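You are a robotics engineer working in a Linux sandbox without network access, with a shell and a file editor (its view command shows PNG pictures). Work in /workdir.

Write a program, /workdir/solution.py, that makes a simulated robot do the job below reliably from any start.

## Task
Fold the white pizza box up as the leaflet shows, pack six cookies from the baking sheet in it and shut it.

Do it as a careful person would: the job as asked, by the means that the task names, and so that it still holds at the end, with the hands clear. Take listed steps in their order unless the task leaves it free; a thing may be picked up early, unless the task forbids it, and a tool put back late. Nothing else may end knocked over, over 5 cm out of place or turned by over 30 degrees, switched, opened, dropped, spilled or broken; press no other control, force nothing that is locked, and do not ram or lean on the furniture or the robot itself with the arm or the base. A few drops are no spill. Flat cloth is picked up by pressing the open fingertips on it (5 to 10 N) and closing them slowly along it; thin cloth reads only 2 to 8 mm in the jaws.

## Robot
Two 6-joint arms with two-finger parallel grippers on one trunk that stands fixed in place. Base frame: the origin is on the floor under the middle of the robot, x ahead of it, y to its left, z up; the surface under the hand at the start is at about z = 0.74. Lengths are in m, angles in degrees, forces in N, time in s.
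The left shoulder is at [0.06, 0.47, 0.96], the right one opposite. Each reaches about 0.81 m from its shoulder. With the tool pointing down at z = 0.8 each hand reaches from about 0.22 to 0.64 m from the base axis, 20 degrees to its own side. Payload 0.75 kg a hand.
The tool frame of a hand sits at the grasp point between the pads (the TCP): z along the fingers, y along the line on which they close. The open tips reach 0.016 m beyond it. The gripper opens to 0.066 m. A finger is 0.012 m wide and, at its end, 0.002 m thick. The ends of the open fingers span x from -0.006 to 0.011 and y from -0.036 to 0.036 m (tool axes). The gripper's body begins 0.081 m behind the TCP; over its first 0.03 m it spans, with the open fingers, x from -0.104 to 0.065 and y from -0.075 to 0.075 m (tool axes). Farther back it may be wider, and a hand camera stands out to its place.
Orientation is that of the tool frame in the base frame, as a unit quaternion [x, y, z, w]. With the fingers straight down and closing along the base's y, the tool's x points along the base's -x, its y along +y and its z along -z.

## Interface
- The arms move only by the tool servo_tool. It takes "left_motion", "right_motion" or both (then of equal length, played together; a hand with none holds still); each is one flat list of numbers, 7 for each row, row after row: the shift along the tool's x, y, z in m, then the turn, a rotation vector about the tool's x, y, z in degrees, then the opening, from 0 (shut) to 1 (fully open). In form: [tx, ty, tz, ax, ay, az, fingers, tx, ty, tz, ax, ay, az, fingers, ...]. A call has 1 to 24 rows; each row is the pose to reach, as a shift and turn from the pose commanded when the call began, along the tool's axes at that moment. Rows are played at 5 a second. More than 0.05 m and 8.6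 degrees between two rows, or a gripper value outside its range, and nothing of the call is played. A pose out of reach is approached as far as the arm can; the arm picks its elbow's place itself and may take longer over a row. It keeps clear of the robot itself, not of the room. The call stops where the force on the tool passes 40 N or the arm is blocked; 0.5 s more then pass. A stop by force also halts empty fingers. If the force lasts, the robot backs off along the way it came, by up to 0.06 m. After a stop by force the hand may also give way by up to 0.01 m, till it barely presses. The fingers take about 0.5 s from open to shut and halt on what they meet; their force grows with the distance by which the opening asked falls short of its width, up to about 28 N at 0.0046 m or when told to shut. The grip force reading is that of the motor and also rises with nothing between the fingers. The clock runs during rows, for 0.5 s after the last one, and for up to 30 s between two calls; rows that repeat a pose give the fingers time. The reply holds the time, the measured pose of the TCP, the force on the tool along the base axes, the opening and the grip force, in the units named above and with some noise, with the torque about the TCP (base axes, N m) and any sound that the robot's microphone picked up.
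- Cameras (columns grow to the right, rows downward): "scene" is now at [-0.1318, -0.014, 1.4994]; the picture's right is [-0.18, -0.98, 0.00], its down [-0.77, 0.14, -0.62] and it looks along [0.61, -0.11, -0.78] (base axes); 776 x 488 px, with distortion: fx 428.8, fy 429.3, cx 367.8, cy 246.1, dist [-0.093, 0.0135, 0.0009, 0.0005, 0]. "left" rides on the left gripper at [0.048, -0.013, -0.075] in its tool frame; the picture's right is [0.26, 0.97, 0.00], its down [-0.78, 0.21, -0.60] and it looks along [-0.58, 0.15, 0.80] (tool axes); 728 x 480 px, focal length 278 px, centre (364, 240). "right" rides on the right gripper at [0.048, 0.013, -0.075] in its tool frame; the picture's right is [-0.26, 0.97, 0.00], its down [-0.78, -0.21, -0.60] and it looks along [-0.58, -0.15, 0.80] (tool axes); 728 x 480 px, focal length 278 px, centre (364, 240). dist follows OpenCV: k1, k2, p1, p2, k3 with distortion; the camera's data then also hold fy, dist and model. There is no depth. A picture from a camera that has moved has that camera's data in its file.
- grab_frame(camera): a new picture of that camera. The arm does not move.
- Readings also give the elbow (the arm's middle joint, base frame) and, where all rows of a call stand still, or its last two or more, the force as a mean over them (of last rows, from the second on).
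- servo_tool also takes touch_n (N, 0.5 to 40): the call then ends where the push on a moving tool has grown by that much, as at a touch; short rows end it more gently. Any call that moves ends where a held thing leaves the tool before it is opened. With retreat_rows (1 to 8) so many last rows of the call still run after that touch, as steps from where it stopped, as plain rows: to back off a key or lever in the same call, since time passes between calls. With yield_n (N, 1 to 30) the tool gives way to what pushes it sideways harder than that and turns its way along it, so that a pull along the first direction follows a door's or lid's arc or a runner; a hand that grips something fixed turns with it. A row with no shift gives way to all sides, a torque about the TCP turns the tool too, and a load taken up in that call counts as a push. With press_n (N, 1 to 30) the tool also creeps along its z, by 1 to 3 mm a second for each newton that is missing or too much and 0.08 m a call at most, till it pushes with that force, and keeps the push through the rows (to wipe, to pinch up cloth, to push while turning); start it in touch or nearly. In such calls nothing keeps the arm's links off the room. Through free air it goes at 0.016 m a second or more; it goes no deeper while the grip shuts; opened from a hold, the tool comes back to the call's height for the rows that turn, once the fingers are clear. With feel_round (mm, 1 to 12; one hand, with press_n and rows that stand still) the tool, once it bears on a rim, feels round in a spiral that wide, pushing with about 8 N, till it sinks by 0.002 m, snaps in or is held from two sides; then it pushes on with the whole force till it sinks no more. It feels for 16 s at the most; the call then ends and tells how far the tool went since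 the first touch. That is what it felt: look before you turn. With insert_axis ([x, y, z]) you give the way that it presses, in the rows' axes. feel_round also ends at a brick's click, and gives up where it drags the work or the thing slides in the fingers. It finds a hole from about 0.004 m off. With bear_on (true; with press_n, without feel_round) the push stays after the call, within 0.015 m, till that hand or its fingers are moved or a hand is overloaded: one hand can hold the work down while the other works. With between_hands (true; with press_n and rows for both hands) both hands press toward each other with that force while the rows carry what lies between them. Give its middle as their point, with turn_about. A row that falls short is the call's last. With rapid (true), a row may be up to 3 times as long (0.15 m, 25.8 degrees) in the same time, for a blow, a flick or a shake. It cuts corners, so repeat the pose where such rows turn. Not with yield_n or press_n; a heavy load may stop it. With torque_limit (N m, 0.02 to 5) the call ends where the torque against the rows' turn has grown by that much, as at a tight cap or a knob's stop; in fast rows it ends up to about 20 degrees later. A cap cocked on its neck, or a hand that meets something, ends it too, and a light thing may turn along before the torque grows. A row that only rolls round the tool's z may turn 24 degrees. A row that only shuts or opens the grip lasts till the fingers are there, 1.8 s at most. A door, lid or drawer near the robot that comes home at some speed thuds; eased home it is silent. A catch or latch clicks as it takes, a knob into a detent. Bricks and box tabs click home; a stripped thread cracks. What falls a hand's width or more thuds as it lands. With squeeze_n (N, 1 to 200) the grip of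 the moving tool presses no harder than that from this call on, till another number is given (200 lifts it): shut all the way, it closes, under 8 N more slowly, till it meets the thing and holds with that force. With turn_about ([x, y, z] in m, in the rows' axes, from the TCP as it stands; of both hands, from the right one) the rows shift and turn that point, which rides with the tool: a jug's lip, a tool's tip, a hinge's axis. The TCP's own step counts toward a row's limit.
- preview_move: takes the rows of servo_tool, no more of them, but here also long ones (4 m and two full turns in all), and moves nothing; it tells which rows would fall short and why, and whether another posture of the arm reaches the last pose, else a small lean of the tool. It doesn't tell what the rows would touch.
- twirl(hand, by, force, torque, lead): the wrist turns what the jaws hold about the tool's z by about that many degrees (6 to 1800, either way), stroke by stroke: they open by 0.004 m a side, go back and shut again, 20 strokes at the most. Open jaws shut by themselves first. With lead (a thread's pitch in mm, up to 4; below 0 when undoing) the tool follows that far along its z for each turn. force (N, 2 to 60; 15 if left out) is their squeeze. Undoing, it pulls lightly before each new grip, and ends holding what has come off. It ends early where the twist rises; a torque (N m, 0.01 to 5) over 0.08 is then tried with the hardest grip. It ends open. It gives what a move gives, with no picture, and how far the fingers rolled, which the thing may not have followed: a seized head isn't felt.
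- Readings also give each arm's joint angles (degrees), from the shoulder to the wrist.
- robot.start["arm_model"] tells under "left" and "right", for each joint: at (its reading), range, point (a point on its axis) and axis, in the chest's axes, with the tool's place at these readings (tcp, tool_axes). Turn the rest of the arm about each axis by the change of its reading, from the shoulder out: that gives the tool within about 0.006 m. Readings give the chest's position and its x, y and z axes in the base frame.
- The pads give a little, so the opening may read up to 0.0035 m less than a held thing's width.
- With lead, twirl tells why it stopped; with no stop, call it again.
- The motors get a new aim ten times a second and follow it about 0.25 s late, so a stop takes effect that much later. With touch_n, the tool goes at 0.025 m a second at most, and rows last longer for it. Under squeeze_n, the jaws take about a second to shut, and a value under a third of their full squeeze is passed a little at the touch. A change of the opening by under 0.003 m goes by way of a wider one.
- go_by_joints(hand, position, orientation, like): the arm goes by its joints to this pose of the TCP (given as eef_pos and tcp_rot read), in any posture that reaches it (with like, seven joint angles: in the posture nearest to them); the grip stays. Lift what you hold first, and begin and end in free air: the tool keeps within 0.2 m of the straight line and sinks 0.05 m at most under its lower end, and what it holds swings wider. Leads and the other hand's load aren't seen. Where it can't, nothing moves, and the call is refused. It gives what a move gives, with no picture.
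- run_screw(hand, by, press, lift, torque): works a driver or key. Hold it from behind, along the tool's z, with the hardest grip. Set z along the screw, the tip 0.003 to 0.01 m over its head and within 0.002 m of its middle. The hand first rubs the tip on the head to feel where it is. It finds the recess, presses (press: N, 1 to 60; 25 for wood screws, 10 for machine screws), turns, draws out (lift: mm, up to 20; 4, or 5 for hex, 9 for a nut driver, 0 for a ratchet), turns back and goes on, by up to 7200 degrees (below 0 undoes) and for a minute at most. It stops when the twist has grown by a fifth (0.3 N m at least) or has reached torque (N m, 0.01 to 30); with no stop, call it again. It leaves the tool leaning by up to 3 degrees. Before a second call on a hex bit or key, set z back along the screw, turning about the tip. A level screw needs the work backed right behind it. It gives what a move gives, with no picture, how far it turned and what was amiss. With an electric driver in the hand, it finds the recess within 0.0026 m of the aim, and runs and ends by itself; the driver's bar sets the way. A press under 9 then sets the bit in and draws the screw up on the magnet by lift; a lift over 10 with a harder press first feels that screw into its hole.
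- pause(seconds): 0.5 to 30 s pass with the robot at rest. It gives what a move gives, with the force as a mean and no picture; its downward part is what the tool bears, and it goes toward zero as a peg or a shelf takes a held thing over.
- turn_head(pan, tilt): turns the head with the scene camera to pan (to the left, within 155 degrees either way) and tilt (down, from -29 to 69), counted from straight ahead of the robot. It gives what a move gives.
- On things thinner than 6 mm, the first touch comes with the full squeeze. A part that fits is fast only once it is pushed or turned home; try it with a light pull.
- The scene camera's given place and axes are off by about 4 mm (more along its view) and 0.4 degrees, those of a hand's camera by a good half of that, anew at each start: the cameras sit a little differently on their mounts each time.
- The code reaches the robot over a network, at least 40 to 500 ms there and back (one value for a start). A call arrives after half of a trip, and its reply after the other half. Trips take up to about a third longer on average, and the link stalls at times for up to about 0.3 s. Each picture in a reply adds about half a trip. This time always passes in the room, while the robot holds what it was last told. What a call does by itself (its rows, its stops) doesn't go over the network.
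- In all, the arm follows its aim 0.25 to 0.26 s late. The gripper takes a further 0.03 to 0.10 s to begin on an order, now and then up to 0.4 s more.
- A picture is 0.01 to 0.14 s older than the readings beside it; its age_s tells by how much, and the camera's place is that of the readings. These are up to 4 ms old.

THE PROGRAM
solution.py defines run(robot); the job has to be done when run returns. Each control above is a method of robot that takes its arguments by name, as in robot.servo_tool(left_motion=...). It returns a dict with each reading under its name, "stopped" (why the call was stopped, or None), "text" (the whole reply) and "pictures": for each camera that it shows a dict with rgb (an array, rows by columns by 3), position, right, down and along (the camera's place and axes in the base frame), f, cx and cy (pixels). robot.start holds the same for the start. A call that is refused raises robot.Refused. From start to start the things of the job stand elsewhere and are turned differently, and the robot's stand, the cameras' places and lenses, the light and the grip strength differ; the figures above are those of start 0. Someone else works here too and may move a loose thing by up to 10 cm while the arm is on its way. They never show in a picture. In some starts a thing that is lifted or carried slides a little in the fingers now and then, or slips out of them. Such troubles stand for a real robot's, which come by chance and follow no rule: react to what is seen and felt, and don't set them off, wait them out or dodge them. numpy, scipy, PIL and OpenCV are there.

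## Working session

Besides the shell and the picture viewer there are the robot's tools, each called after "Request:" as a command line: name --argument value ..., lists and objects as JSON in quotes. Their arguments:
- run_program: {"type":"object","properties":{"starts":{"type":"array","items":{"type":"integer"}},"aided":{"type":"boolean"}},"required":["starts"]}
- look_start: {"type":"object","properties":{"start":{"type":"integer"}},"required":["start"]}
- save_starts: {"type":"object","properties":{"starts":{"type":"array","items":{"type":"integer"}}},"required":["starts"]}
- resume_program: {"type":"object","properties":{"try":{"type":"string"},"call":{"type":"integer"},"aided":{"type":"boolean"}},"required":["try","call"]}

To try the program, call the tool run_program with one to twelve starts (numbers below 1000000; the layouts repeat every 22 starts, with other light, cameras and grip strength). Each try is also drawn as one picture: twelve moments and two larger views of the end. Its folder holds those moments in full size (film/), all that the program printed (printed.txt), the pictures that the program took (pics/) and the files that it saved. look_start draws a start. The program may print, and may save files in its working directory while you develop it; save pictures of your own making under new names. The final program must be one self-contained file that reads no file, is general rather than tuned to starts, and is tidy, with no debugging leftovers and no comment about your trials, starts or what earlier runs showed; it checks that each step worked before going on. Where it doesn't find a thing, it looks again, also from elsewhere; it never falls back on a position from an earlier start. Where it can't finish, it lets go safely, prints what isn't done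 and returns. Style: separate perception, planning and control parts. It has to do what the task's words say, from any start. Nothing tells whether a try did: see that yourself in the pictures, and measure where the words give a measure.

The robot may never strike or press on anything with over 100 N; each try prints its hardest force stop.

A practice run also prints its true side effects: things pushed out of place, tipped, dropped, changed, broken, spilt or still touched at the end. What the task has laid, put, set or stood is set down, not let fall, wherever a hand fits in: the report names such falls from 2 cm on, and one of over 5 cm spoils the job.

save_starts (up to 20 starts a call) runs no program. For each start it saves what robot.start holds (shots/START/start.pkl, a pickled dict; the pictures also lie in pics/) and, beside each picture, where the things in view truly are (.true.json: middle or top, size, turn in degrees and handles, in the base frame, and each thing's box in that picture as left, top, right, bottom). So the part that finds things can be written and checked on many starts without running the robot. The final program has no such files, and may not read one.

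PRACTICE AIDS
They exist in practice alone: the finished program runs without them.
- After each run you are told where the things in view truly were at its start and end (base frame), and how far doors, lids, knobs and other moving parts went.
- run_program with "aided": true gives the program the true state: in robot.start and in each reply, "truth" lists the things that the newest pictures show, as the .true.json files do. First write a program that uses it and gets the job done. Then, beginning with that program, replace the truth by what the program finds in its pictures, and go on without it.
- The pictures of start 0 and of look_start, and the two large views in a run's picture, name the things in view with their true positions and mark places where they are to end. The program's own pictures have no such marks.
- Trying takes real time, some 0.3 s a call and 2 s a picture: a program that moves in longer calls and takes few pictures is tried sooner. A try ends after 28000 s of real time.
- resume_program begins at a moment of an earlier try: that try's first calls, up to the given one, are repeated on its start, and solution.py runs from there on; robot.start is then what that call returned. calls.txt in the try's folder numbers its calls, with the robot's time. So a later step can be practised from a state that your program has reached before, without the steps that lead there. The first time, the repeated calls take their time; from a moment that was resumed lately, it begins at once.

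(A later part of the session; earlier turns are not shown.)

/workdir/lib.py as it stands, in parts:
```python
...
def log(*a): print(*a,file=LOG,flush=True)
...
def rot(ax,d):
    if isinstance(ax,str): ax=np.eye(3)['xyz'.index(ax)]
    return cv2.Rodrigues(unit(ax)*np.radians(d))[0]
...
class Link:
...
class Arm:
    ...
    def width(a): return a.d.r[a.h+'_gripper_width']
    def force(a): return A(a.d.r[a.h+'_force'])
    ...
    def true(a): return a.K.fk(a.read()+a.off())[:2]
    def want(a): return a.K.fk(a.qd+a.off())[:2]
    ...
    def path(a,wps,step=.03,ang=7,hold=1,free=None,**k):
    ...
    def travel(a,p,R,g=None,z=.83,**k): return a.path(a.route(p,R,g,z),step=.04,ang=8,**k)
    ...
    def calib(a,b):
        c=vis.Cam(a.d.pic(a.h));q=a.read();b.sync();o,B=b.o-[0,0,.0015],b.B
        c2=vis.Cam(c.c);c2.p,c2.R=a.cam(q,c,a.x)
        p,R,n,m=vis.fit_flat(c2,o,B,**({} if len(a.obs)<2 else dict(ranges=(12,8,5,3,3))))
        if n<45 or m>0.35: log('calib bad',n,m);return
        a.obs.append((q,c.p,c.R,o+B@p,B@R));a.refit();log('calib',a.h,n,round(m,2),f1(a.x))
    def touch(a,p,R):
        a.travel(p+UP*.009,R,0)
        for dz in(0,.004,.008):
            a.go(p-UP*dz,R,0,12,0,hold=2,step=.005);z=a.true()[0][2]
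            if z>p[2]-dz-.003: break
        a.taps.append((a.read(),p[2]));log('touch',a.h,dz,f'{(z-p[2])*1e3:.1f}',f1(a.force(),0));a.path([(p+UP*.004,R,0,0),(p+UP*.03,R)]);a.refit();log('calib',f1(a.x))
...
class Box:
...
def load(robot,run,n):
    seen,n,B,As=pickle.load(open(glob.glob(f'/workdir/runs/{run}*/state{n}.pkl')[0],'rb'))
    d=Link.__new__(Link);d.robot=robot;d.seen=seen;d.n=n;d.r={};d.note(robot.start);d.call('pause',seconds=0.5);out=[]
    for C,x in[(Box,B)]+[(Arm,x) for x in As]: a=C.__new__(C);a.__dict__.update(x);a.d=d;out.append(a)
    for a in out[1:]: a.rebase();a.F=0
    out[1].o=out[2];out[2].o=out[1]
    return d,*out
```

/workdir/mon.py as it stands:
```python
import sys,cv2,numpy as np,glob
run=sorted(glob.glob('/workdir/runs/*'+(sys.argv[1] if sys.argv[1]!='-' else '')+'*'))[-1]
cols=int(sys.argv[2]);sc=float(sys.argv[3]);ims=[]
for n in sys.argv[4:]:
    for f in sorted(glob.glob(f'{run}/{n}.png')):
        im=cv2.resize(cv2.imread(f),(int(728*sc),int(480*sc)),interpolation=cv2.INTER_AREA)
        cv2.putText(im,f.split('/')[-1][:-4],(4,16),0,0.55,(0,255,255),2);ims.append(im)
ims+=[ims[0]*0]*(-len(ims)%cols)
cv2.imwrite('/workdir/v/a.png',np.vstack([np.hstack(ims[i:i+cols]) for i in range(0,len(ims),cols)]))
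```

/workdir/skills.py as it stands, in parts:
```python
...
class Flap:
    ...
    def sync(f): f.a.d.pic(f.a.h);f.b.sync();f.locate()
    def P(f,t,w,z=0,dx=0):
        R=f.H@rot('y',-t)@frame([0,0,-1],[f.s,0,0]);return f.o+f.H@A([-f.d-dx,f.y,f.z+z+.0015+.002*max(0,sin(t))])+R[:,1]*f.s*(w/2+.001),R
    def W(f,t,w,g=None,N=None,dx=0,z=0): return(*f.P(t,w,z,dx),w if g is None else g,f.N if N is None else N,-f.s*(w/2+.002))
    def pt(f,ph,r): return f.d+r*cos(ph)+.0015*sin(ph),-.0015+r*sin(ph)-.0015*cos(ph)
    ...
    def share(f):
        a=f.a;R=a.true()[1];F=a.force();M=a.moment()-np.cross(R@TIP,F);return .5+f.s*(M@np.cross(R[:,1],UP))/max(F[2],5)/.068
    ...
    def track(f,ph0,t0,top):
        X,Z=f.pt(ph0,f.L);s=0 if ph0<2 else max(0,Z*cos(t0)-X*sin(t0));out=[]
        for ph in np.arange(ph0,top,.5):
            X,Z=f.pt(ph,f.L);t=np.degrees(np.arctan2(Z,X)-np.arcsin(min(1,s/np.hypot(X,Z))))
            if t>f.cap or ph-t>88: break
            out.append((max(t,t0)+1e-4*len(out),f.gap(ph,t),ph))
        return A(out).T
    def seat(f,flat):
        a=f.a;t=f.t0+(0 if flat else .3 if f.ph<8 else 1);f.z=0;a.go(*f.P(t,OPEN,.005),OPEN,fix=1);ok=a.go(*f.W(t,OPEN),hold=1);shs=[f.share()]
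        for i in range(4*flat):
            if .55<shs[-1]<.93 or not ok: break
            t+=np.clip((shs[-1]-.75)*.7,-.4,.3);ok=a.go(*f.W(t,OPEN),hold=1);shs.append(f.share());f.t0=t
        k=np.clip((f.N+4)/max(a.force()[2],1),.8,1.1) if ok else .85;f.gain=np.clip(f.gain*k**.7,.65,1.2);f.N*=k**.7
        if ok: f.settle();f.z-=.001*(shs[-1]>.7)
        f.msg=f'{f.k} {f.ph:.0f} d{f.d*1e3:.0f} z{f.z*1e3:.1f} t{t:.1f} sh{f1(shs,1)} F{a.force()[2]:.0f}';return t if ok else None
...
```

```bash
cd /workdir; grep -h ' llw [0-9]\| rlw [0-9]' runs/045_start15/log.txt runs/045_start0/log.txt runs/045_start6/log.txt runs/045_start13/log.txt | cut -c1-175; for s in 6 13; do ./lg 045_start$s | head -n 16 | cut -c1-120; done; ls runs/045_start15/p26* runs/045_start15/p27*
```

```text
220 rlw 0 d18 z-1.2 t-2.8 sh[1.0 0.9] F26 w52 top 22 w51 r e [8.0 -0.2 -5.5] [0.3 13.4 0.1] F [-1 -0 0] w 57.6 0 box[411 -155 742] 178 lbe=75 rs=39
232 rlw 1 d18 z-1.5 t-3.0 sh[1.0 0.1 0.5 1.1 1.0] F28 w52 top 22 w51 r e [7.9 1.8 0.8] [0.9 -1.3 0.0] F [12 4 25] w 50.6 17 box[411 -155 742] 178 rlw=22 lbe=75 rs=39
240 rlw 5 d23 z-1.4 t-2.7 sh[1.0] F20 w60 top 74 w48 r e [5.6 2.3 0.6] [0.2 -1.3 -0.4] F [7 3 19] w 46.8 6 box[417 -153 742] 179 rlw=73 lbe=75 rs=39
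249 rlw 27 d26 z-0.8 t-2.0 sh[-0.1] F22 w50 top 109 w29 r e [1.9 0.5 -6.9] [-0.1 -0.7 0.4] F [3 0 2] w 2.9 12 box[429 -149 742] -178 rlw=126 lbe=75 rs=39
271 llw 0 d18 z-1.6 t-2.5 sh[0.9 0.9] F26 w55 top 22 w54 r e [-1.0 -1.2 -1.3] [-0.2 0.3 -0.0] F [-1 -1 20] w 40.4 0 box[406 -151 742] 178 lbe=75 rlw=68 ls=81
279 llw 0 d18 z-1.3 t-2.5 sh[0.9] F26 w55 top 22 w54 r e [0.0 -0.2 -1.3] [0.3 0.4 0.2] F [1 1 23] w 40.4 0 box[408 -151 742] 178 lbe=75 rlw=68 ls=81
291 llw 1 d18 z-0.5 t-2.9 sh[-0.1 0.4 1.1 0.7] F26 w55 top 22 w54 r e [0.0 0.4 -2.1] [-0.6 0.4 0.2] F [-1 -0 22] w 40.6 0 box[411 -152 742] 179 lbe=75 rlw=68 ls=81
299 llw 0 d18 z-1.6 t-2.9 sh[0.9] F21 w54 top 22 w53 r e [1.3 -1.1 -1.1] [-0.3 0.0 0.1] F [2 -1 22] w 40.8 0 box[414 -152 742] 179 lbe=75 rlw=68 ls=81
194 rlw 0 d18 z-1.3 t-4.2 sh[0.0 0.1 0.0 0.0 -0.0] F35 w55 top 22 w54 r e [6.3 1.1 0.1] [-0.0 -0.5 -0.0] F [7 1 23] w 52.9 16 box[382 -128 742] 179 rlw=24 rbe=67 lbe=70 rs=76
215 rlw 6 d23 z2.0 t-3.9 sh[1.0] F35 w54 top 76 w44 r e [3.5 1.3 -5.8] [0.4 -0.4 0.6] F [4 1 1] w 33.6 0 box[385 -129 742] -180 t1 rlw=5 rbe=67 lbe=71 rs=76
224 rlw 5 d23 z1.9 t-3.9 sh[1.0] F33 w54 top 76 w44 r e [4.9 3.1 -4.9] [0.2 -0.4 0.2] F [4 1 2] w 34.6 0 box[383 -137 742] 179 rlw=5 rbe=67 lbe=71 rs=76
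202 rlw 0 d18 z-1.1 t-2.8 sh[1.1 0.9] F25 w54 top 22 w53 r e [7.4 0.5 0.6] [0.9 -1.0 -0.2] F [11 4 24] w 52.7 20 box[387 -132 742] 176 rlw=22 lbe=80 rs=64
211 rlw 5 d23 z-0.5 t-2.5 sh[-0.1] F18 w61 top 73 w49 r e [3.1 1.4 -4.3] [0.3 -0.7 0.5] F [3 -0 2] w 35.6 0 box[398 -130 742] 178 rlw=31 lbe=80 rs=64
220 rlw 18 d25 z-0.2 t-1.8 sh[0.9] F33 w63 top 91 w45 r e [2.4 0.8 -6.7] [0.7 -0.9 0.4] F [1 -0 0] w 0.0 3 box[388 -139 742] 172 rlw=13 lbe=80 rs=64
215 rlw 0 d18 z-0.9 t-4.2 sh[0.1 0.1 0.1 0.1 0.1] F26 w50 top 22 w51 r e [3.4 2.5 -0.6] [0.6 -1.9 -0.1] F [2 4 17] w 40.8 0 box[386 -112 742] 178 rbe=81 lbe=74 rs=74
== /workdir/runs/045_start6
29 ls 0 sh[1.0 0.9] F26 w60 top 22 w59 r F [3 2 28] w 58.7 18 box[378 -224] 175 ls=21
38 ls 4 sh[0.4] F24 w62 top 60 w55 r F [6 2 20] w 51.0 6 box[381 -222] 174 ls=56
47 ls 20 sh[0.1] F20 w60 top 79 w49 r F [3 2 18] w 45.7 4 box[377 -223] 174 ls=75
STOP row 9 right the held thing left the tool; 
55 ls 35 sh[-0.1] F25 w60 top 110 w33 r F [3 2 11] w 13.0 4 box[372 -223] 175 ls=134
60 rest r F [5 3 -2] w 65.8 0 box[361 -225] 175 ls=69
67 carried r F [1 1 -3] w 59.9 0 box[402 -222] 179 ls=69
77 rs 0 sh[1.0 0.5 0.7] F38 w61 top 22 w60 r F [9 8 28] w 59.9 18 box[401 -222] 179 rs=22 ls=69
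85 rs 5 sh[-0.0] F22 w61 top 61 w54 r F [5 1 22] w 51.9 6 box[409 -221] 178 rs=60 ls=69
93 rs 21 sh[0.1] F22 w59 top 81 w47 r F [7 2 18] w 44.8 7 box[415 -221] 178 rs=81 ls=69
102 rs 30 sh[0.1] F18 w52 top 98 w36 r F [1 -0 2] w 7.9 5 box[434 -226] 176 rs=120 ls=68
107 rest r F [-0 -1 -3] w 65.7 0 box[429 -227] 176 rs=63 ls=68
114 carried r F [-0 -1 -3] w 60.1 0 box[377 -224] 178 rs=63 ls=68
118 pin l F [-6 10 23] w 0.0 24 box[377 -225] 178 rs=63
122 bend ls (0, 0, 0) r F [6 -0 15] w 0.0 24 box[373 -227] 177 ls=139 lfe=-5 lbe=-5
== /workdir/runs/045_start13
30 ls 0 sh[0.9] F26 w58 top 22 w57 r F [12 1 20] w 56.4 16 box[358 -197] -148 ls=22
SHORT right hand out of reach, approached as far as the arm can: row 12 (row 12: the arm can't take that pose from this 
38 ls 4 sh[0.0] F24 w60 top 61 w53 r F [9 2 19] w 55.1 6 box[360 -192] -150 ls=49
SHORT right hand out of reach, approached as far as the arm can: row 12 (row 12: the arm can't take that pose from this 
46 ls 20 sh[0.5] F27 w59 top 80 w47 r F [5 -0 21] w 49.8 6 box[348 -203] -148 ls=69
SHORT right hand out of reach, approached as far as the arm can: row 3 (row 3: the arm can't take that pose from this po
SHORT right hand out of reach, approached as far as the arm can: row 11 (row 11: the arm can't take that pose from this 
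54 ls 32 sh[-0.0] F26 w52 top 102 w34 r F [0 -0 15] w 12.7 5 box[326 -214] -146 ls=113
SHORT right hand out of reach, approached as far as the arm can: row 3 (row 3: the arm can't take that pose from this po
SHORT right hand out of reach, approached as far as the arm can: row 1 (row 1: the arm can't take that pose from this po
SHORT right hand out of reach, approached as far as the arm can: row 11 (row 11: the arm can't take that pose from this 
61 ls 57 sh[0.1] F19 w43 top 104 w21 r F [0 -2 4] w 16.2 0 box[300 -228] -144 ls=107
65 rest r F [5 0 -3] w 65.9 0 box[288 -238] -143 ls=59
72 carried r F [0 0 -3] w 59.8 0 box[402 -191] -178 ls=59
STOP row 2 right the force on the tool passed i
runs/045_start15/p261r.json
runs/045_start15/p261r.png
runs/045_start15/p264r.json
runs/045_start15/p264r.png
runs/045_start15/p271r.json
runs/045_start15/p271r.png
runs/045_start15/p274r.json
runs/045_start15/p274r.png
runs/045_start15/p279r.json
runs/045_start15/p279r.png
```

```bash
cd /workdir; python3 mon.py 045_start15 2 0.8 p264r p271r p232r p240r; ls runs/045_start15/film; sed -n 262,275p runs/045_start15/calls.txt | cut -c1-220
```

```text
00_0s.png
01_26s.png
02_54s.png
03_84s.png
04_112s.png
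05_142s.png
06_178s.png
07_222s.png
08_270s.png
09_355s.png
10_439s.png
11_519s.png
262 457.2 s servo_tool
263 458.7 s servo_tool
264 458.9 s grab_frame
265 460.3 s servo_tool
266 461.4 s servo_tool
267 462.6 s servo_tool
268 463.8 s servo_tool
269 465.4 s servo_tool
270 470.2 s servo_tool
271 470.5 s grab_frame
272 472.6 s servo_tool
273 474.0 s servo_tool
274 474.2 s grab_frame
275 475.5 s servo_tool
```

View /workdir/v/a.png

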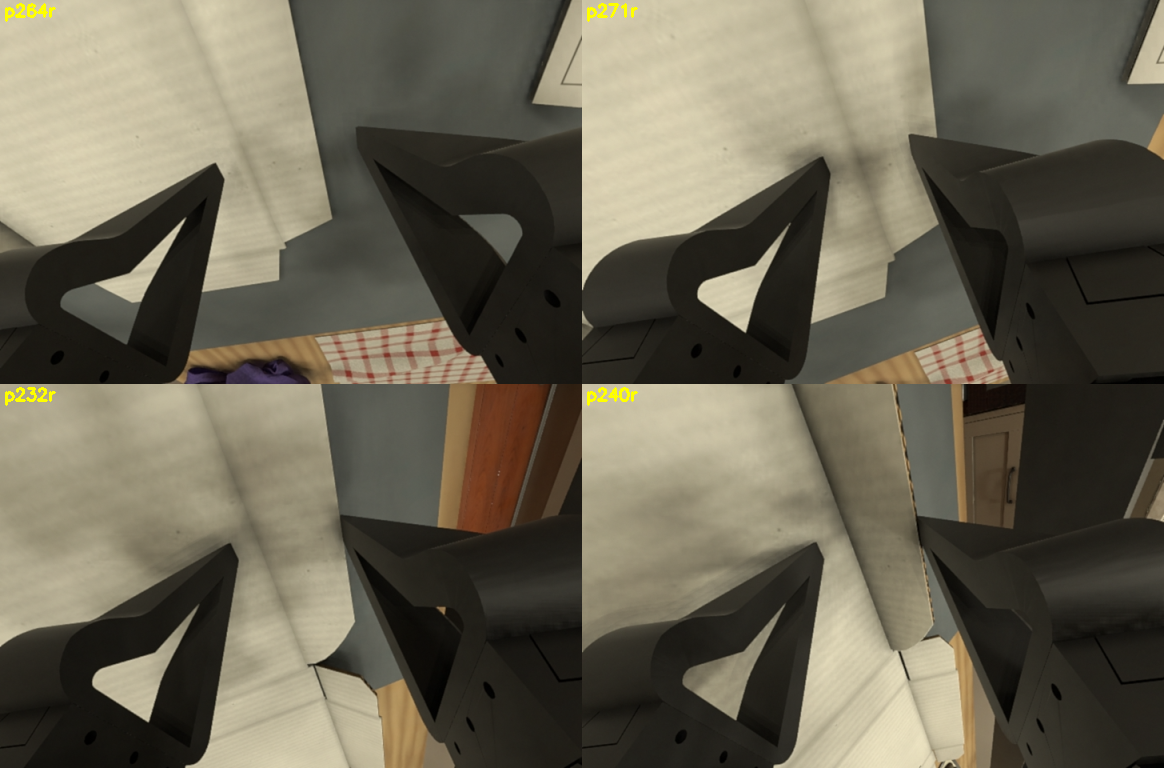

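```bash
cd /workdir; for f in runs/04[0-5]*; do grep -h ' top 22 ' $f/log.txt | sed -E "s|^|${f:5:3}_${f:14} |; s/ top 22 w[0-9]+ r//; s/ box\[([0-9]+) (-[0-9]+) 74.\] (-?[0-9]+).*/ \1 \2 \3/; s/ d18//"; done | cut -c1-150
```

```text
040_4 30 ls 0 d15 z-1.6 t-2.8 sh[0.4 0.8] F21 w61 e [2.7 0.6 0.8] [0.2 -0.1 0.1] F [5 4 26] w 60.0 15 387 -121 178
040_4 87 rs 0 d15 z-0.7 t-2.7 sh[1.0 0.4 0.8] F32 w60 e [8.6 1.4 -6.7] [0.9 14.9 0.4] F [-1 0 1] w 59.9 0 402 -114 -180
040_4 99 rs 1 d15 z-0.0 t-2.9 sh[1.0 1.0 0.2 0.5 1.1] F34 w58 e [9.6 1.8 0.3] [0.8 -0.8 0.5] F [8 9 26] w 56.4 16 402 -113 -180
040_6 33 ls 0 d15 z-1.6 t-2.2 sh[1.0 1.0 0.4 1.1 0.8] F29 w59 e [5.2 -0.9 0.6] [-0.5 0.1 -0.2] F [1 -0 30] w 57.7 18 378 -223 174
040_6 98 rs 1 d15 z-0.5 t-3.0 sh[1.0 0.9] F26 w59 e [8.2 1.7 -0.1] [0.6 -0.8 1.0] F [7 5 26] w 54.5 17 400 -221 -180
042_4 29 ls 0 d15 z-0.6 t-2.6 sh[0.6] F26 w61 e [3.3 -0.7 -0.2] [0.3 -0.2 0.1] F [5 4 24] w 59.7 15 385 -122 178
042_4 85 rs 0 d15 z-0.3 t-2.6 sh[0.8] F27 w60 e [5.5 2.3 0.5] [0.8 -0.5 0.2] F [7 9 27] w 58.9 17 398 -117 -180
044_4 30 ls 0 d15 z-1.5 t-2.8 sh[0.5 0.9] F23 w61 e [2.7 0.6 0.8] [0.1 -0.0 0.2] F [4 5 27] w 59.8 15 386 -122 178
044_4 78 rs 0 d15 z-0.4 t-2.5 sh[0.9 0.7] F31 w61 e [4.7 1.9 0.6] [0.4 -0.3 0.1] F [6 6 22] w 59.4 15 401 -114 -180
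044_6 29 ls 0 d15 z-1.6 t-2.9 sh[0.3 0.8] F23 w59 e [3.9 -1.2 1.2] [0.2 -0.5 0.4] F [5 2 28] w 58.3 18 377 -223 175
044_6 81 rs 0 d15 z-0.5 t-2.8 sh[1.0 0.9] F29 w61 e [8.0 0.4 -0.2] [0.6 -0.7 0.8] F [9 7 26] w 55.0 18 403 -223 180
044_6 210 rlw 0 z-1.4 t-3.1 sh[1.0 0.8] F26 w53 e [7.4 -0.4 -5.3] [0.7 12.6 0.4] F [-1 0 1] w 54.2 0 405 -145 179
044_6 225 rlw 1 z-1.4 t-2.8 sh[1.0 1.0 0.8] F18 w53 e [9.2 1.1 0.3] [0.6 -1.7 0.1] F [10 -0 19] w 47.1 13 406 -144 179
044_6 266 llw 1 z-2.2 t-2.6 sh[0.9] F25 w57 e [1.3 -1.6 -1.2] [-0.2 -0.3 0.3] F [-0 -1 27] w 40.0 0 438 -135 -174
045_0 29 ls 0 d15 z0.3 t-2.6 sh[0.6] F25 w62 e [-1.5 -0.5 -2.9] [-0.1 0.6 -0.1] F [-9 -1 31] w 46.5 2 447 -221 -161
045_0 39 ls 3 d15 z0.4 t-3.0 sh[0.2 0.6] F22 w63 e [1.6 -0.5 -0.5] [-0.0 -0.3 0.1] F [4 1 29] w 61.8 16 455 -217 -162
045_0 88 rs 0 d15 z-0.6 t-2.5 sh[1.1 0.9 -0.1 1.0 0.9] F32 w59 e [7.0 1.5 0.4] [0.8 -0.2 0.1] F [6 6 25] w 57.7 15 399 -221 -179
045_0 194 rlw 0 z-1.3 t-4.2 sh[0.0 0.1 0.0 0.0 -0.0] F35 w55 e [6.3 1.1 0.1] [-0.0 -0.5 -0.0] F [7 1 23] w 52.9 16 382 -128 179
045_13 30 ls 0 d15 z-0.9 t-2.6 sh[0.9] F26 w58 e [6.3 -0.4 1.0] [0.1 -1.3 -0.1] F [12 1 20] w 56.4 16 358 -197 -148
045_13 95 rs 1 d15 z-0.2 t-2.6 sh[1.1 0.3 0.9 1.0 0.3] F24 w58 e [9.4 2.1 -1.6] [0.6 -1.1 0.3] F [8 6 20] w 43.6 0 406 -190 -178
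045_13 104 rs 2 d15 z-1.1 t-2.6 sh[0.9] F28 w59 e [5.1 2.1 0.9] [0.8 -0.6 0.5] F [7 8 23] w 57.5 17 418 -188 -179
045_13 215 rlw 0 z-0.9 t-4.2 sh[0.1 0.1 0.1 0.1 0.1] F26 w50 e [3.4 2.5 -0.6] [0.6 -1.9 -0.1] F [2 4 17] w 40.8 0 386 -112 178
045_15 31 ls 0 d15 z-0.5 t-3.0 sh[0.5 0.5 0.9] F19 w61 e [1.8 -1.3 -0.9] [0.0 2.0 0.1] F [-1 -1 4] w 53.8 0 351 -246 -158
045_15 41 ls 3 d15 z-0.6 t-2.5 sh[1.1 1.0 0.9] F31 w57 e [6.4 0.5 1.1] [0.3 -0.9 0.1] F [8 1 23] w 56.1 18 352 -245 -158
045_15 82 rs 0 d15 z0.4 t-2.3 sh[1.0 0.4 1.0 1.0 0.6] F28 w60 e [2.0 2.4 -1.7] [0.4 -0.3 -0.1] F [3 1 18] w 45.5 0 399 -237 -179
045_15 93 rs 0 d15 z-0.3 t-2.5 sh[0.2 1.0 0.8] F25 w58 e [3.7 2.0 -0.7] [0.5 -0.6 0.1] F [0 1 17] w 45.2 0 401 -237 -179
045_15 104 rs 0 d15 z-0.4 t-2.4 sh[0.9 0.4 1.0 0.9] F23 w59 e [5.0 2.1 0.5] [1.0 -0.4 0.3] F [8 5 28] w 58.4 16 404 -236 -180
045_15 220 rlw 0 z-1.2 t-2.8 sh[1.0 0.9] F26 w52 e [8.0 -0.2 -5.5] [0.3 13.4 0.1] F [-1 -0 0] w 57.6 0 411 -155 178
045_15 232 rlw 1 z-1.5 t-3.0 sh[1.0 0.1 0.5 1.1 1.0] F28 w52 e [7.9 1.8 0.8] [0.9 -1.3 0.0] F [12 4 25] w 50.6 17 411 -155 178
045_15 271 llw 0 z-1.6 t-2.5 sh[0.9 0.9] F26 w55 e [-1.0 -1.2 -1.3] [-0.2 0.3 -0.0] F [-1 -1 20] w 40.4 0 406 -151 178
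045_15 279 llw 0 z-1.3 t-2.5 sh[0.9] F26 w55 e [0.0 -0.2 -1.3] [0.3 0.4 0.2] F [1 1 23] w 40.4 0 408 -151 178
045_15 291 llw 1 z-0.5 t-2.9 sh[-0.1 0.4 1.1 0.7] F26 w55 e [0.0 0.4 -2.1] [-0.6 0.4 0.2] F [-1 -0 22] w 40.6 0 411 -152 179
045_15 299 llw 0 z-1.6 t-2.9 sh[0.9] F21 w54 e [1.3 -1.1 -1.1] [-0.3 0.0 0.1] F [2 -1 22] w 40.8 0 414 -152 179
045_6 29 ls 0 d15 z-1.4 t-2.5 sh[1.0 0.9] F26 w60 e [3.9 -1.3 0.5] [0.0 -0.1 0.4] F [3 2 28] w 58.7 18 378 -224 175
045_6 77 rs 0 d15 z0.3 t-2.6 sh[1.0 0.5 0.7] F38 w61 e [4.6 0.8 -0.6] [0.9 -0.5 0.2] F [9 8 28] w 59.9 18 401 -222 179
045_6 202 rlw 0 z-1.1 t-2.8 sh[1.1 0.9] F25 w54 e [7.4 0.5 0.6] [0.9 -1.0 -0.2] F [11 4 24] w 52.7 20 387 -132 176
```

```bash
cd /workdir
cat > solution.py <<'E'
import sys,traceback; sys.path.insert(0,'/workdir')
from skills import *
def trial(f,S,N,dx,top=12.5,steps=4):
    a=f.a;d=a.d;f.sync();f.N=N;f.d=.063-f.pt(0,f.L)[0]+f.d;f.d=min(f.d,.018);t0=f.seat(True)
    if t0 is None: return
    T,Wd,Ph=f.track(0,t0,top);g=Wd[-1]-.014
    def st():
        p,R=a.true();w=a.width();B=f.H.T@(p-R[:,1]*f.s*(w/2+.001)-f.o)*1e3;F=f.H.T@a.force()
        return f"t{np.degrees(np.arcsin(R[2,1]*f.s)):.1f} B{B[0]:.1f},{B[2]:.1f} w{w*1e3:.1f} F{F[0]:.0f},{F[2]:.0f} s{f.share():.1f} ph{d.now[f.k]['now'] if f.k in d.now else -9:.1f}"
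    o=[st()];ok=a.path([f.W(t0,Wd[0],g,dx=dx)],squeeze_n=S,hold=3);o.append(st());Wd=Wd+np.clip(a.width()-Wd[0],-.004,.004)
    ts=np.r_[t0+.3*np.arange(1,7),np.arange(t0+2.6,T[-1]-.5,1.2),T[-1]]
    for part in([ts[:6],ts[6:9],ts[9:]] if steps>1 else[ts]):
        if ok and len(part): ok=a.path([f.W(t,np.interp(t,T,Wd),g,dx=dx) for t in part],hold=1);o.append(st())
    log(f.k,S,N,dx,f.msg.split('sh')[1],' | '.join(o))
    p,R=a.want();a.path([(p+UP*.002,R,None,0),(p+UP*.004,R,OPEN),f.P(0,OPEN,.012)],hold=0)
def run(robot):
    d=Link(robot);b=Box(d);a=Arm(d,'right');l=Arm(d,'left');a.o=l;l.o=a;a.calib(b)
    for x,y,yaw,t in[(20,-60,0,0),(-50,20,70,20),(40,60,-60,0),(-40,250,0,0)]:
        a.travel(b.W(x,y,110),rot('z',yaw)@rot('x',t)@DOWN);a.calib(b)
    a.touch(b.W(0,230,1.5),DOWN)
    for k in('llw','lf','rlw'):
        f=Flap(a,b,k);a.travel(*f.P(0,OPEN,.02),OPEN)
        for S,N,dx,n in[(20,21,.002,4),(20,21,.002,1),(20,21,.006,4),(12,16,.004,4),(8,12,.004,4)]:
            f.gain=1;trial(f,S,N,dx,steps=n)
E
```

```text
(no output)
```

Request:
run_program --starts '[4,9]' --aided true

```text
start 4: the program ran to its end; ended at 169 s after 127 calls; force stops 0; side effects: none; picture: runs/046_start4/film.png
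truly, at the start (base frame, m): white pizza box middle [0.381, -0.119, 0.741], turned 179.0 degrees; cookie middle [0.47, 0.293, 0.753], turned -70.0 degrees; white pizza box inside top [0.381, -0.121, 0.743], turned 179.0 degrees; cookie middle [0.306, 0.292, 0.753], turned 90.0 degrees; cookie middle [0.307, 0.212, 0.753], turned 140.0 degrees; cookie middle [0.388, 0.293, 0.753], turned -170.0 degrees; cookie middle [0.471, 0.213, 0.753], turned -20.0 degrees; cookie middle [0.389, 0.213, 0.753], turned -120.0 degrees; stand pillar middle [0.466, 0.402, 0.789], turned -90.0 degrees; stand pillar middle [0.518, 0.402, 0.789], turned -90.0 degrees; baking sheet middle [0.389, 0.253, 0.742], turned -90.0 degrees; wafer roll middle [0.566, 0.402, 0.783], turned -90.0 degrees; pink ice cream ball middle [0.476, 0.49, 0.771], turned -20.0 degrees; wafer roll middle [0.602, 0.402, 0.783], turned -90.0 degrees; purple ice cream ball middle [0.546, 0.49, 0.771], turned 120.0 degrees; white pizza box right front ear middle [0.263, 0.011, 0.741], turned to -0.0 degrees (shut 90.0, open 0.0)
truly, at the end (base frame, m): white pizza box middle [0.377, -0.097, 0.742], turned 174.0 degrees; cookie middle [0.47, 0.293, 0.753], turned -70.0 degrees; white pizza box inside top [0.377, -0.099, 0.743], turned 174.0 degrees; cookie middle [0.306, 0.292, 0.753], turned 90.0 degrees; cookie middle [0.307, 0.212, 0.753], turned 140.0 degrees; cookie middle [0.388, 0.293, 0.753], turned -170.0 degrees; cookie middle [0.471, 0.213, 0.753], turned -20.0 degrees; cookie middle [0.389, 0.213, 0.753], turned -120.0 degrees; white pizza box right lid wing middle [0.24, -0.334, 0.742], turned to 0.2 degrees (shut 90.0, open 0.0); white pizza box lid middle [0.351, -0.342, 0.741], turned to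 0.2 degrees (shut 90.0, open 0.0); white pizza box right back ear middle [0.244, -0.209, 0.742], turned to 0.2 degrees (shut 90.0, open 0.0); white pizza box back wall middle [0.364, -0.222, 0.742], turned to -0.2 degrees (shut 90.0, open 0.0); white pizza box lid flap middle [0.339, -0.458, 0.742], turned to 0.3 degrees (shut 90.0, open 0.0); white pizza box left lid wing middle [0.461, -0.357, 0.742], turned to 1.2 degrees (shut 90.0, open 0.0); stand pillar middle [0.466, 0.402, 0.789], turned -90.0 degrees; white pizza box right side middle [0.257, -0.085, 0.742], turned to 0.1 degrees (shut 90.0, open 0.0)
truly, parts that move: white pizza box right front ear turns from 90 (shut) to 0 (open) degrees: -0 at the start, -0 to -0 on the way, -0 at the end; white pizza box front wall turns from 90 (shut) to 0 (open) degrees: -0 at the start, -0 to -0 on the way, -0 at the end; white pizza box wall top turns from 90 (shut) to 0 (open) degrees: -0 at the start, -0 to -0 on the way, -0 at the end; white pizza box right side turns from 90 (shut) to 0 (open) degrees: 0 at the start, 0 to 0.1 on the way, 0.1 at the end; white pizza box inner wall turns from 90 (shut) to 0 (open) degrees: 0 at the start, 0 to 0 on the way, 0 at the end; white pizza box left side turns from 90 (shut) to 0 (open) degrees: 0 at the start, 0 to 0.1 on the way, 0.1 at the end; white pizza box left front ear turns from 90 (shut) to 0 (open) degrees: -0 at the start, -0 to -0 on the way, -0 at the end; white pizza box back wall turns from 90 (shut) to 0 (open) degrees: -0 at the start, -0.3 to -0 on the way, -0.2 at the end

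start 9: the program ran to its end; ended at 185 s after 123 calls; force stops 0; side effects: none; picture: runs/046_start9/film.png
truly, at the start (base frame, m): white pizza box middle [0.368, -0.261, 0.741], turned -169.0 degrees; cookie middle [0.306, 0.07, 0.753], turned 174.0 degrees; white pizza box inside top [0.369, -0.262, 0.743], turned -169.0 degrees; cookie middle [0.465, 0.108, 0.753], turned -26.0 degrees; cookie middle [0.484, 0.03, 0.753], turned -76.0 degrees; cookie middle [0.404, 0.011, 0.753], turned 24.0 degrees; cookie middle [0.325, -0.008, 0.753], turned 124.0 degrees; cookie middle [0.386, 0.089, 0.753], turned 74.0 degrees; baking sheet middle [0.395, 0.05, 0.742], turned 104.0 degrees; white pizza box back wall middle [0.392, -0.384, 0.741], turned to -0.0 degrees (shut 90.0, open 0.0); white pizza box left side middle [0.487, -0.238, 0.741], turned to 0.0 degrees (shut 90.0, open 0.0); white pizza box left back ear middle [0.51, -0.36, 0.741], turned to 0.0 degrees (shut 90.0, open 0.0); white pizza box inner wall middle [0.334, -0.084, 0.741], turned to 0.0 degrees (shut 90.0, open 0.0); stand pillar middle [0.466, 0.252, 0.789], turned -90.0 degrees; box leaflet middle [0.656, -0.245, 0.873], turned -91.0 degrees; white pizza box right side middle [0.25, -0.284, 0.741], turned to 0.0 degrees (shut 90.0, open 0.0)
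truly, at the end (base frame, m): white pizza box middle [0.341, -0.234, 0.742], turned -174.0 degrees; cookie middle [0.306, 0.081, 0.753], turned 171.0 degrees; white pizza box inside top [0.341, -0.236, 0.743], turned -174.0 degrees; cookie middle [0.468, 0.112, 0.753], turned -30.0 degrees; cookie middle [0.482, 0.033, 0.753], turned -80.0 degrees; cookie middle [0.402, 0.019, 0.753], turned 20.0 degrees; cookie middle [0.321, 0.002, 0.753], turned 121.0 degrees; cookie middle [0.387, 0.097, 0.753], turned 71.0 degrees; white pizza box right lid wing middle [0.256, -0.494, 0.742], turned to 0.3 degrees (shut 90.0, open 0.0); white pizza box lid middle [0.366, -0.479, 0.741], turned to 0.0 degrees (shut 90.0, open 0.0); white pizza box right back ear middle [0.234, -0.371, 0.742], turned to 0.2 degrees (shut 90.0, open 0.0); white pizza box lid flap middle [0.378, -0.595, 0.742], turned to 0.2 degrees (shut 90.0, open 0.0); white pizza box back wall middle [0.354, -0.359, 0.742], turned to -0.1 degrees (shut 90.0, open 0.0); white pizza box left lid wing middle [0.477, -0.471, 0.742], turned to 0.2 degrees (shut 90.0, open 0.0); white pizza box right side middle [0.221, -0.247, 0.742], turned to 0.0 degrees (shut 90.0, open 0.0); white pizza box left back ear middle [0.473, -0.346, 0.742], turned to 0.3 degrees (shut 90.0, open 0.0)
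truly, parts that move: white pizza box back wall turns from 90 (shut) to 0 (open) degrees: -0 at the start, -0.2 to -0 on the way, -0.1 at the end; white pizza box left side turns from 90 (shut) to 0 (open) degrees: 0 at the start, 0 to 0.1 on the way, 0.1 at the end; white pizza box left back ear turns from 90 (shut) to 0 (open) degrees: 0 at the start, 0 to 0.3 on the way, 0.3 at the end; white pizza box inner wall turns from 90 (shut) to 0 (open) degrees: 0 at the start, 0 to 0 on the way, 0 at the end; white pizza box right side turns from 90 (shut) to 0 (open) degrees: 0 at the start, 0 to 0 on the way, 0 at the end; white pizza box front wall turns from 90 (shut) to 0 (open) degrees: -0 at the start, -0 to -0 on the way, -0 at the end; white pizza box wall top turns from 90 (shut) to 0 (open) degrees: -0 at the start, -0 to -0 on the way, -0 at the end; white pizza box right front ear turns from 90 (shut) to 0 (open) degrees: -0 at the start, -0 to -0 on the way, -0 at the end
```

```bash
cd /workdir; grep -hv 'calib' runs/046*/log.txt | cut -c1-290
```

```text
touch right 0 -1.1 [-5 -1 24]
llw 20 21 0.002 [0.7] F24 t-2.4 B-17.8,1.1 w64.4 F-1,24 s0.7 ph0.0 | t-1.9 B-15.2,1.2 w53.9 F5,24 s0.1 ph1.2 | t0.1 B-15.5,1.3 w53.9 F7,21 s0.0 ph4.1 | t3.0 B-15.8,1.1 w54.2 F9,19 s-0.2 ph8.0 | t5.9 B-15.4,1.4 w53.6 F8,21 s-0.2 ph11.8
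llw 20 21 0.002 [0.9] F25 t-2.5 B-16.5,1.6 w64.2 F-7,25 s0.9 ph0.1 | t-1.7 B-12.8,1.2 w51.6 F4,26 s0.2 ph0.9 | t5.5 B-12.6,1.4 w40.8 F-0,29 s0.1 ph0.7
llw 20 21 0.006 [0.9] F26 t-2.6 B-17.0,1.3 w64.6 F-3,26 s0.9 ph0.7 | t-1.5 B-13.8,1.3 w51.3 F10,21 s-0.1 ph1.1 | t0.2 B-14.2,1.2 w51.0 F12,21 s-0.1 ph3.2 | t3.3 B-15.6,1.3 w50.9 F11,20 s-0.1 ph7.3 | t5.8 B-15.5,1.5 w44.4 F5,25 s0.1 ph0.7
llw 12 16 0.004 [0.9] F23 t-3.0 B-18.8,1.9 w64.3 F-5,23 s0.9 ph0.7 | t-1.9 B-15.7,1.2 w51.6 F6,19 s0.2 ph1.0 | t-0.2 B-17.0,1.6 w51.4 F9,16 s-0.2 ph3.2 | t2.8 B-17.0,1.5 w51.2 F10,15 s-0.2 ph7.3 | t5.5 B-17.7,1.6 w51.1 F9,15 s-0.3 ph10.9
llw 8 12 0.004 [1.0 0.4 1.1 0.9] F19 t-2.6 B-18.5,1.7 w65.1 F-3,19 s0.9 ph0.1 | t-1.4 B-17.7,1.3 w54.8 F1,19 s0.2 ph0.2 | t0.0 B-17.7,1.4 w54.5 F5,18 s-0.1 ph2.4 | t3.1 B-17.6,1.3 w46.1 F1,19 s0.1 ph1.2 | t5.2 B-16.9,1.2 w42.4 F-1,20 s-0.0 ph1.2
lf 20 21 0.002 [0.8] F23 t-2.5 B-17.8,1.2 w65.5 F1,23 s0.8 ph0.2 | t-2.6 B-13.3,0.9 w58.7 F8,33 s0.5 ph0.2 | t-1.0 B-13.3,0.9 w58.6 F7,34 s-0.0 ph2.7 | t2.4 B-13.5,0.8 w58.5 F6,31 s-0.0 ph7.8 | t5.5 B-13.5,0.9 w58.2 F7,26 s-0.0 ph12.5
lf 20 21 0.002 [1.0 0.9 0.5 0.5 1.0] F28 t-2.6 B-17.9,1.4 w65.5 F0,28 s1.0 ph0.3 | t-2.7 B-12.1,1.3 w58.4 F9,31 s0.6 ph0.2 | t5.7 B-12.4,1.3 w57.5 F6,24 s-0.1 ph12.8
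lf 20 21 0.006 [1.0 1.0 0.6] F35 t-2.3 B-17.0,1.5 w65.7 F2,35 s0.6 ph0.1 | t-2.4 B-15.3,1.4 w59.0 F10,27 s0.0 ph0.3 | t-0.7 B-15.2,1.4 w58.7 F7,31 s0.0 ph3.0 | t3.0 B-15.4,1.5 w58.6 F7,32 s-0.0 ph8.4 | t5.5 B-15.5,1.5 w58.3 F7,30 s-0.1 ph12.3
lf 12 16 0.004 [-0.0 0.7] F23 t-2.4 B-15.7,1.0 w65.7 F1,23 s0.7 ph0.2 | t-2.4 B-13.3,1.0 w58.3 F10,29 s0.1 ph0.3 | t-0.9 B-13.2,1.0 w58.2 F7,29 s0.0 ph2.4 | t2.9 B-13.3,1.1 w57.8 F7,29 s-0.0 ph8.2 | t5.9 B-13.6,0.9 w57.6 F6,29 s-0.1 ph12.8
lf 8 12 0.004 [1.0 1.0 0.9] F16 t-2.5 B-17.0,1.4 w65.6 F-1,16 s0.9 ph0.0 | t-2.3 B-16.4,1.3 w59.4 F6,23 s0.1 ph0.1 | t-0.5 B-16.0,1.0 w59.1 F5,22 s-0.1 ph2.8 | t3.1 B-16.2,1.2 w58.8 F5,20 s-0.1 ph8.2 | t5.5 B-14.5,1.4 w42.7 F-2,10 s0.3 ph0.3
SHORT right hand out of reach, approached as far as the arm can: row 1 (row 1: the arm would meet the robot's body; short by 0.006 m and 1.0 degrees)
SHORT right hand out of reach, approached as far as the arm can: row 1 (row 1: the arm would meet the robot's body; short by 0.018 m and 1.0 degrees)
SHORT right hand out of reach, approached as far as the arm can: row 1 (row 1: the arm would meet the robot's body; short by 0.006 m and 1.0 degrees)
SHORT right hand out of reach, approached as far as the arm can: row 1 (row 1: the arm would meet the robot's body; short by 0.018 m and 1.0 degrees)
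SHORT right hand out of reach, approached as far as the arm can: row 1 (row 1: the arm would meet the robot's body; short by 0.005 m and 1.0 degrees)
SHORT right hand out of reach, approached as far as the arm can: row 1 (row 1: the arm would meet the robot's body; short by 0.017 m and 1.0 degrees)
SHORT right hand out of reach, approached as far as the arm can: row 1 (row 1: the arm would meet the robot's body; short by 0.004 m and 1.0 degrees)
SHORT right hand out of reach, approached as far as the arm can: row 1 (row 1: the arm would meet the robot's body; short by 0.014 m and 0.0 degrees)
SHORT right hand out of reach, approached as far as the arm can: row 1 (row 1: the arm would meet the robot's body; short by 0.004 m and 1.0 degrees)
SHORT right hand out of reach, approached as far as the arm can: row 1 (row 1: the arm would meet the robot's body; short by 0.012 m and 0.0 degrees)
touch right 0 0.2 [-8 2 19]
llw 20 21 0.002 [0.3 1.0 0.8] F24 t-2.7 B-16.4,2.1 w65.5 F-0,24 s0.8 ph0.1 | t-1.9 B-14.6,1.7 w51.7 F10,24 s-0.1 ph1.2 | t0.1 B-14.6,1.8 w51.7 F12,23 s-0.1 ph3.7 | t3.5 B-14.6,1.9 w51.6 F11,22 s-0.1 ph8.1 | t6.1 B-14.6,1.7 w51.2 F13,20 s-0.2 ph11.6
llw 20 21 0.002 [0.9] F29 t-2.6 B-17.7,1.7 w64.5 F-4,29 s0.9 ph0.1 | t-2.1 B-15.4,1.7 w53.3 F8,25 s-0.0 ph0.7 | t6.0 B-15.2,1.7 w52.5 F8,24 s-0.1 ph11.1
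llw 20 21 0.006 [-0.1 0.9] F23 t-2.5 B-15.8,1.9 w66.1 F-6,23 s0.9 ph0.4 | t-1.6 B-13.7,1.8 w50.5 F9,26 s0.0 ph0.9 | t0.2 B-14.3,1.9 w50.6 F14,23 s-0.1 ph3.3 | t3.4 B-14.1,1.7 w50.4 F13,23 s-0.1 ph7.2 | t6.1 B-14.5,1.5 w40.3 F8,24 s0.0 ph0.6
llw 12 16 0.004 [0.9] F25 t-3.1 B-16.0,2.7 w64.0 F-4,25 s0.9 ph0.6 | t-2.6 B-13.4,2.3 w49.5 F2,17 s0.2 ph0.6 | t-0.5 B-13.3,2.3 w49.2 F10,15 s-0.2 ph3.1 | t2.7 B-13.7,2.4 w49.1 F10,14 s-0.2 ph7.1 | t6.1 B-14.0,2.1 w48.9 F10,14 s-0.3 ph11.2
llw 8 12 0.004 [0.9] F20 t-2.8 B-16.1,2.4 w64.8 F-1,20 s0.9 ph0.1 | t-2.4 B-15.2,2.3 w50.9 F6,16 s-0.1 ph0.2 | t-0.5 B-15.3,2.4 w51.0 F8,15 s-0.2 ph2.9 | t2.8 B-15.4,2.1 w51.1 F8,16 s-0.2 ph7.0 | t6.2 B-15.1,2.1 w50.4 F8,15 s-0.3 ph11.4
lf 20 21 0.002 [0.4 0.5 1.0 0.9] F27 t-2.7 B-17.1,1.7 w64.8 F-2,27 s0.9 ph0.3 | t-2.5 B-13.4,1.5 w58.6 F6,26 s-0.0 ph0.4 | t-0.8 B-13.1,1.6 w58.6 F5,28 s-0.0 ph2.8 | t2.6 B-12.8,1.3 w58.1 F5,27 s-0.1 ph7.8 | t5.7 B-12.8,1.4 w58.1 F5,27 s-0.1 ph12.3
lf 20 21 0.002 [0.6] F29 t-2.5 B-17.8,1.5 w65.2 F-2,29 s0.6 ph0.0 | t-2.4 B-15.6,1.8 w60.1 F4,24 s-0.0 ph0.5 | t5.7 B-15.1,1.5 w59.5 F2,26 s-0.1 ph12.6
lf 20 21 0.006 [0.9] F24 t-3.2 B-17.6,2.6 w65.5 F-2,24 s0.9 ph0.0 | t-2.6 B-9.9,1.7 w53.3 F8,23 s0.1 ph0.5 | t-0.4 B-10.7,1.6 w53.0 F10,18 s-0.0 ph3.4 | t2.7 B-11.0,1.7 w53.0 F8,20 s-0.0 ph7.6 | t5.5 B-10.9,1.6 w52.9 F9,20 s-0.0 ph11.4
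lf 12 16 0.004 [0.9 0.5 0.7] F23 t-2.6 B-17.2,1.8 w65.2 F-3,23 s0.7 ph0.1 | t-2.5 B-15.2,1.9 w59.5 F6,20 s-0.0 ph0.4 | t-1.0 B-15.3,1.6 w59.5 F6,20 s-0.1 ph2.4 | t2.1 B-15.5,1.8 w59.2 F6,18 s-0.1 ph7.3 | t5.5 B-15.4,1.9 w59.2 F4,18 s-0.2 ph12.3
lf 8 12 0.004 [0.9] F22 t-2.9 B-17.7,2.1 w65.1 F-0,22 s0.9 ph0.2 | t-2.6 B-14.1,1.7 w57.2 F6,15 s-0.1 ph0.2 | t-0.8 B-14.3,1.8 w57.2 F6,17 s-0.1 ph2.8 | t2.3 B-14.3,1.9 w57.1 F5,18 s-0.1 ph7.5 | t5.6 B-14.1,1.8 w56.9 F5,16 s-0.1 ph12.0
SHORT right hand out of reach, approached as far as the arm can: row 1 (row 1: the arm would meet the robot's body; short by 0.013 m and 2.0 degrees)
SHORT right hand out of reach, approached as far as the arm can: row 1 (row 1: the arm would meet the robot's body; short by 0.005 m and 1.0 degrees)
SHORT right hand out of reach, approached as far as the arm can: row 1 (row 1: the arm would meet the robot's body; short by 0.005 m and 1.0 degrees)
SHORT right hand out of reach, approached as far as the arm can: row 1 (row 1: the arm would meet the robot's body; short by 0.004 m and 0.0 degrees)
SHORT right hand out of reach, approached as far as the arm can: row 1 (row 1: the arm would meet the robot's body; short by 0.009 m and 1.0 degrees)
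```

```bash
cd /workdir; python3 - <<'E'
import json,glob,pickle
st=pickle.load(open('shots/4/start.pkl','rb'));print(st['arm_model']['right']['range'],st['arm_model']['left']['range'])
for f in sorted(glob.glob('runs/045_start13/p0[3-6]*r.json')):
    print(f[-10:],json.load(open(f))['r']['right_joint angles'])
E
grep -h SHORT runs/045_start13/log.txt | head -2; grep -h calib runs/045_start13/log.txt | tail -n 8 | cut -c1-120
```

```text
[[-175.0, 175.0], [-104.0, 70.0], [0.0, 0.0], [2.0, 178.0], [-175.0, 175.0], [-105.0, 126.0], [-175.0, 175.0]] [[-175.0, 175.0], [-104.0, 70.0], [0.0, 0.0], [2.0, 178.0], [-175.0, 175.0], [-105.0, 126.0], [-175.0, 175.0]]
p030r.json [42.0, 38.2, 0.0, 93.7, -3.0, 30.9, -76.5]
p033r.json [41.0, 46.1, 0.0, 75.3, 1.5, 56.2, -81.2]
p038r.json [43.8, 32.8, 0.0, 110.4, -55.0, 4.4, -22.7]
p040r.json [41.2, 47.1, 0.0, 75.9, 1.3, 56.2, -80.1]
p046r.json [44.1, 30.8, 0.0, 114.9, -71.4, 3.6, -7.0]
p048r.json [44.2, 29.5, 0.0, 115.9, -63.7, 3.9, -15.3]
p054r.json [44.1, 28.5, 0.0, 120.8, -73.5, 2.1, -5.6]
p056r.json [44.2, 26.7, 0.0, 121.0, -71.3, 2.3, -8.6]
p061r.json [44.4, 25.7, 0.0, 124.8, -29.3, 1.8, -50.6]
p063r.json [43.1, 35.7, 0.0, 94.8, 2.2, 46.4, -82.8]
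p065r.json [44.8, 26.3, 0.0, 100.9, 0.4, 50.3, -82.2]
SHORT right hand out of reach, approached as far as the arm can: row 12 (row 12: the arm can't take that pose from this posture; short by 0.005 m and 1.0 degrees)
SHORT right hand out of reach, approached as far as the arm can: row 12 (row 12: the arm can't take that pose from this posture; short by 0.009 m and 1.0 degrees)
calib right 161 0.17 [-0.7 1.6 -1.7 -1.3 2.8 -0.8 -0.4 0.2 -0.5 -0.0 -0.0 -0.0]
calib right 94 0.09 [-0.5 1.2 -1.6 -1.2 3.1 -0.6 -2.8 0.7 -0.1 -0.0 0.1 0.0]
calib right 115 0.09 [-0.6 1.3 -1.8 -1.2 3.2 -0.6 -2.4 1.0 0.7 -0.0 0.1 0.0]
calib [-0.6 0.9 -1.9 -1.3 3.6 -0.6 -2.5 0.9 3.8 0.1 0.0 -0.0]
calib left 211 0.24 [-0.9 -1.4 1.6 2.5 -0.5 -2.8 0.2 -0.0 0.0 -0.0 -0.0 -0.0]
calib left 167 0.12 [-0.8 -1.1 1.1 2.5 -0.4 -2.6 1.2 0.2 -0.0 0.0 -0.0 -0.0]
calib left 103 0.12 [-0.8 -0.9 0.5 2.5 0.1 -2.7 2.4 0.6 -0.1 0.0 -0.0 -0.0]
calib [-0.8 -0.3 0.2 2.5 -0.1 -2.7 2.5 0.1 -3.8 -0.0 -0.0 -0.0]
```

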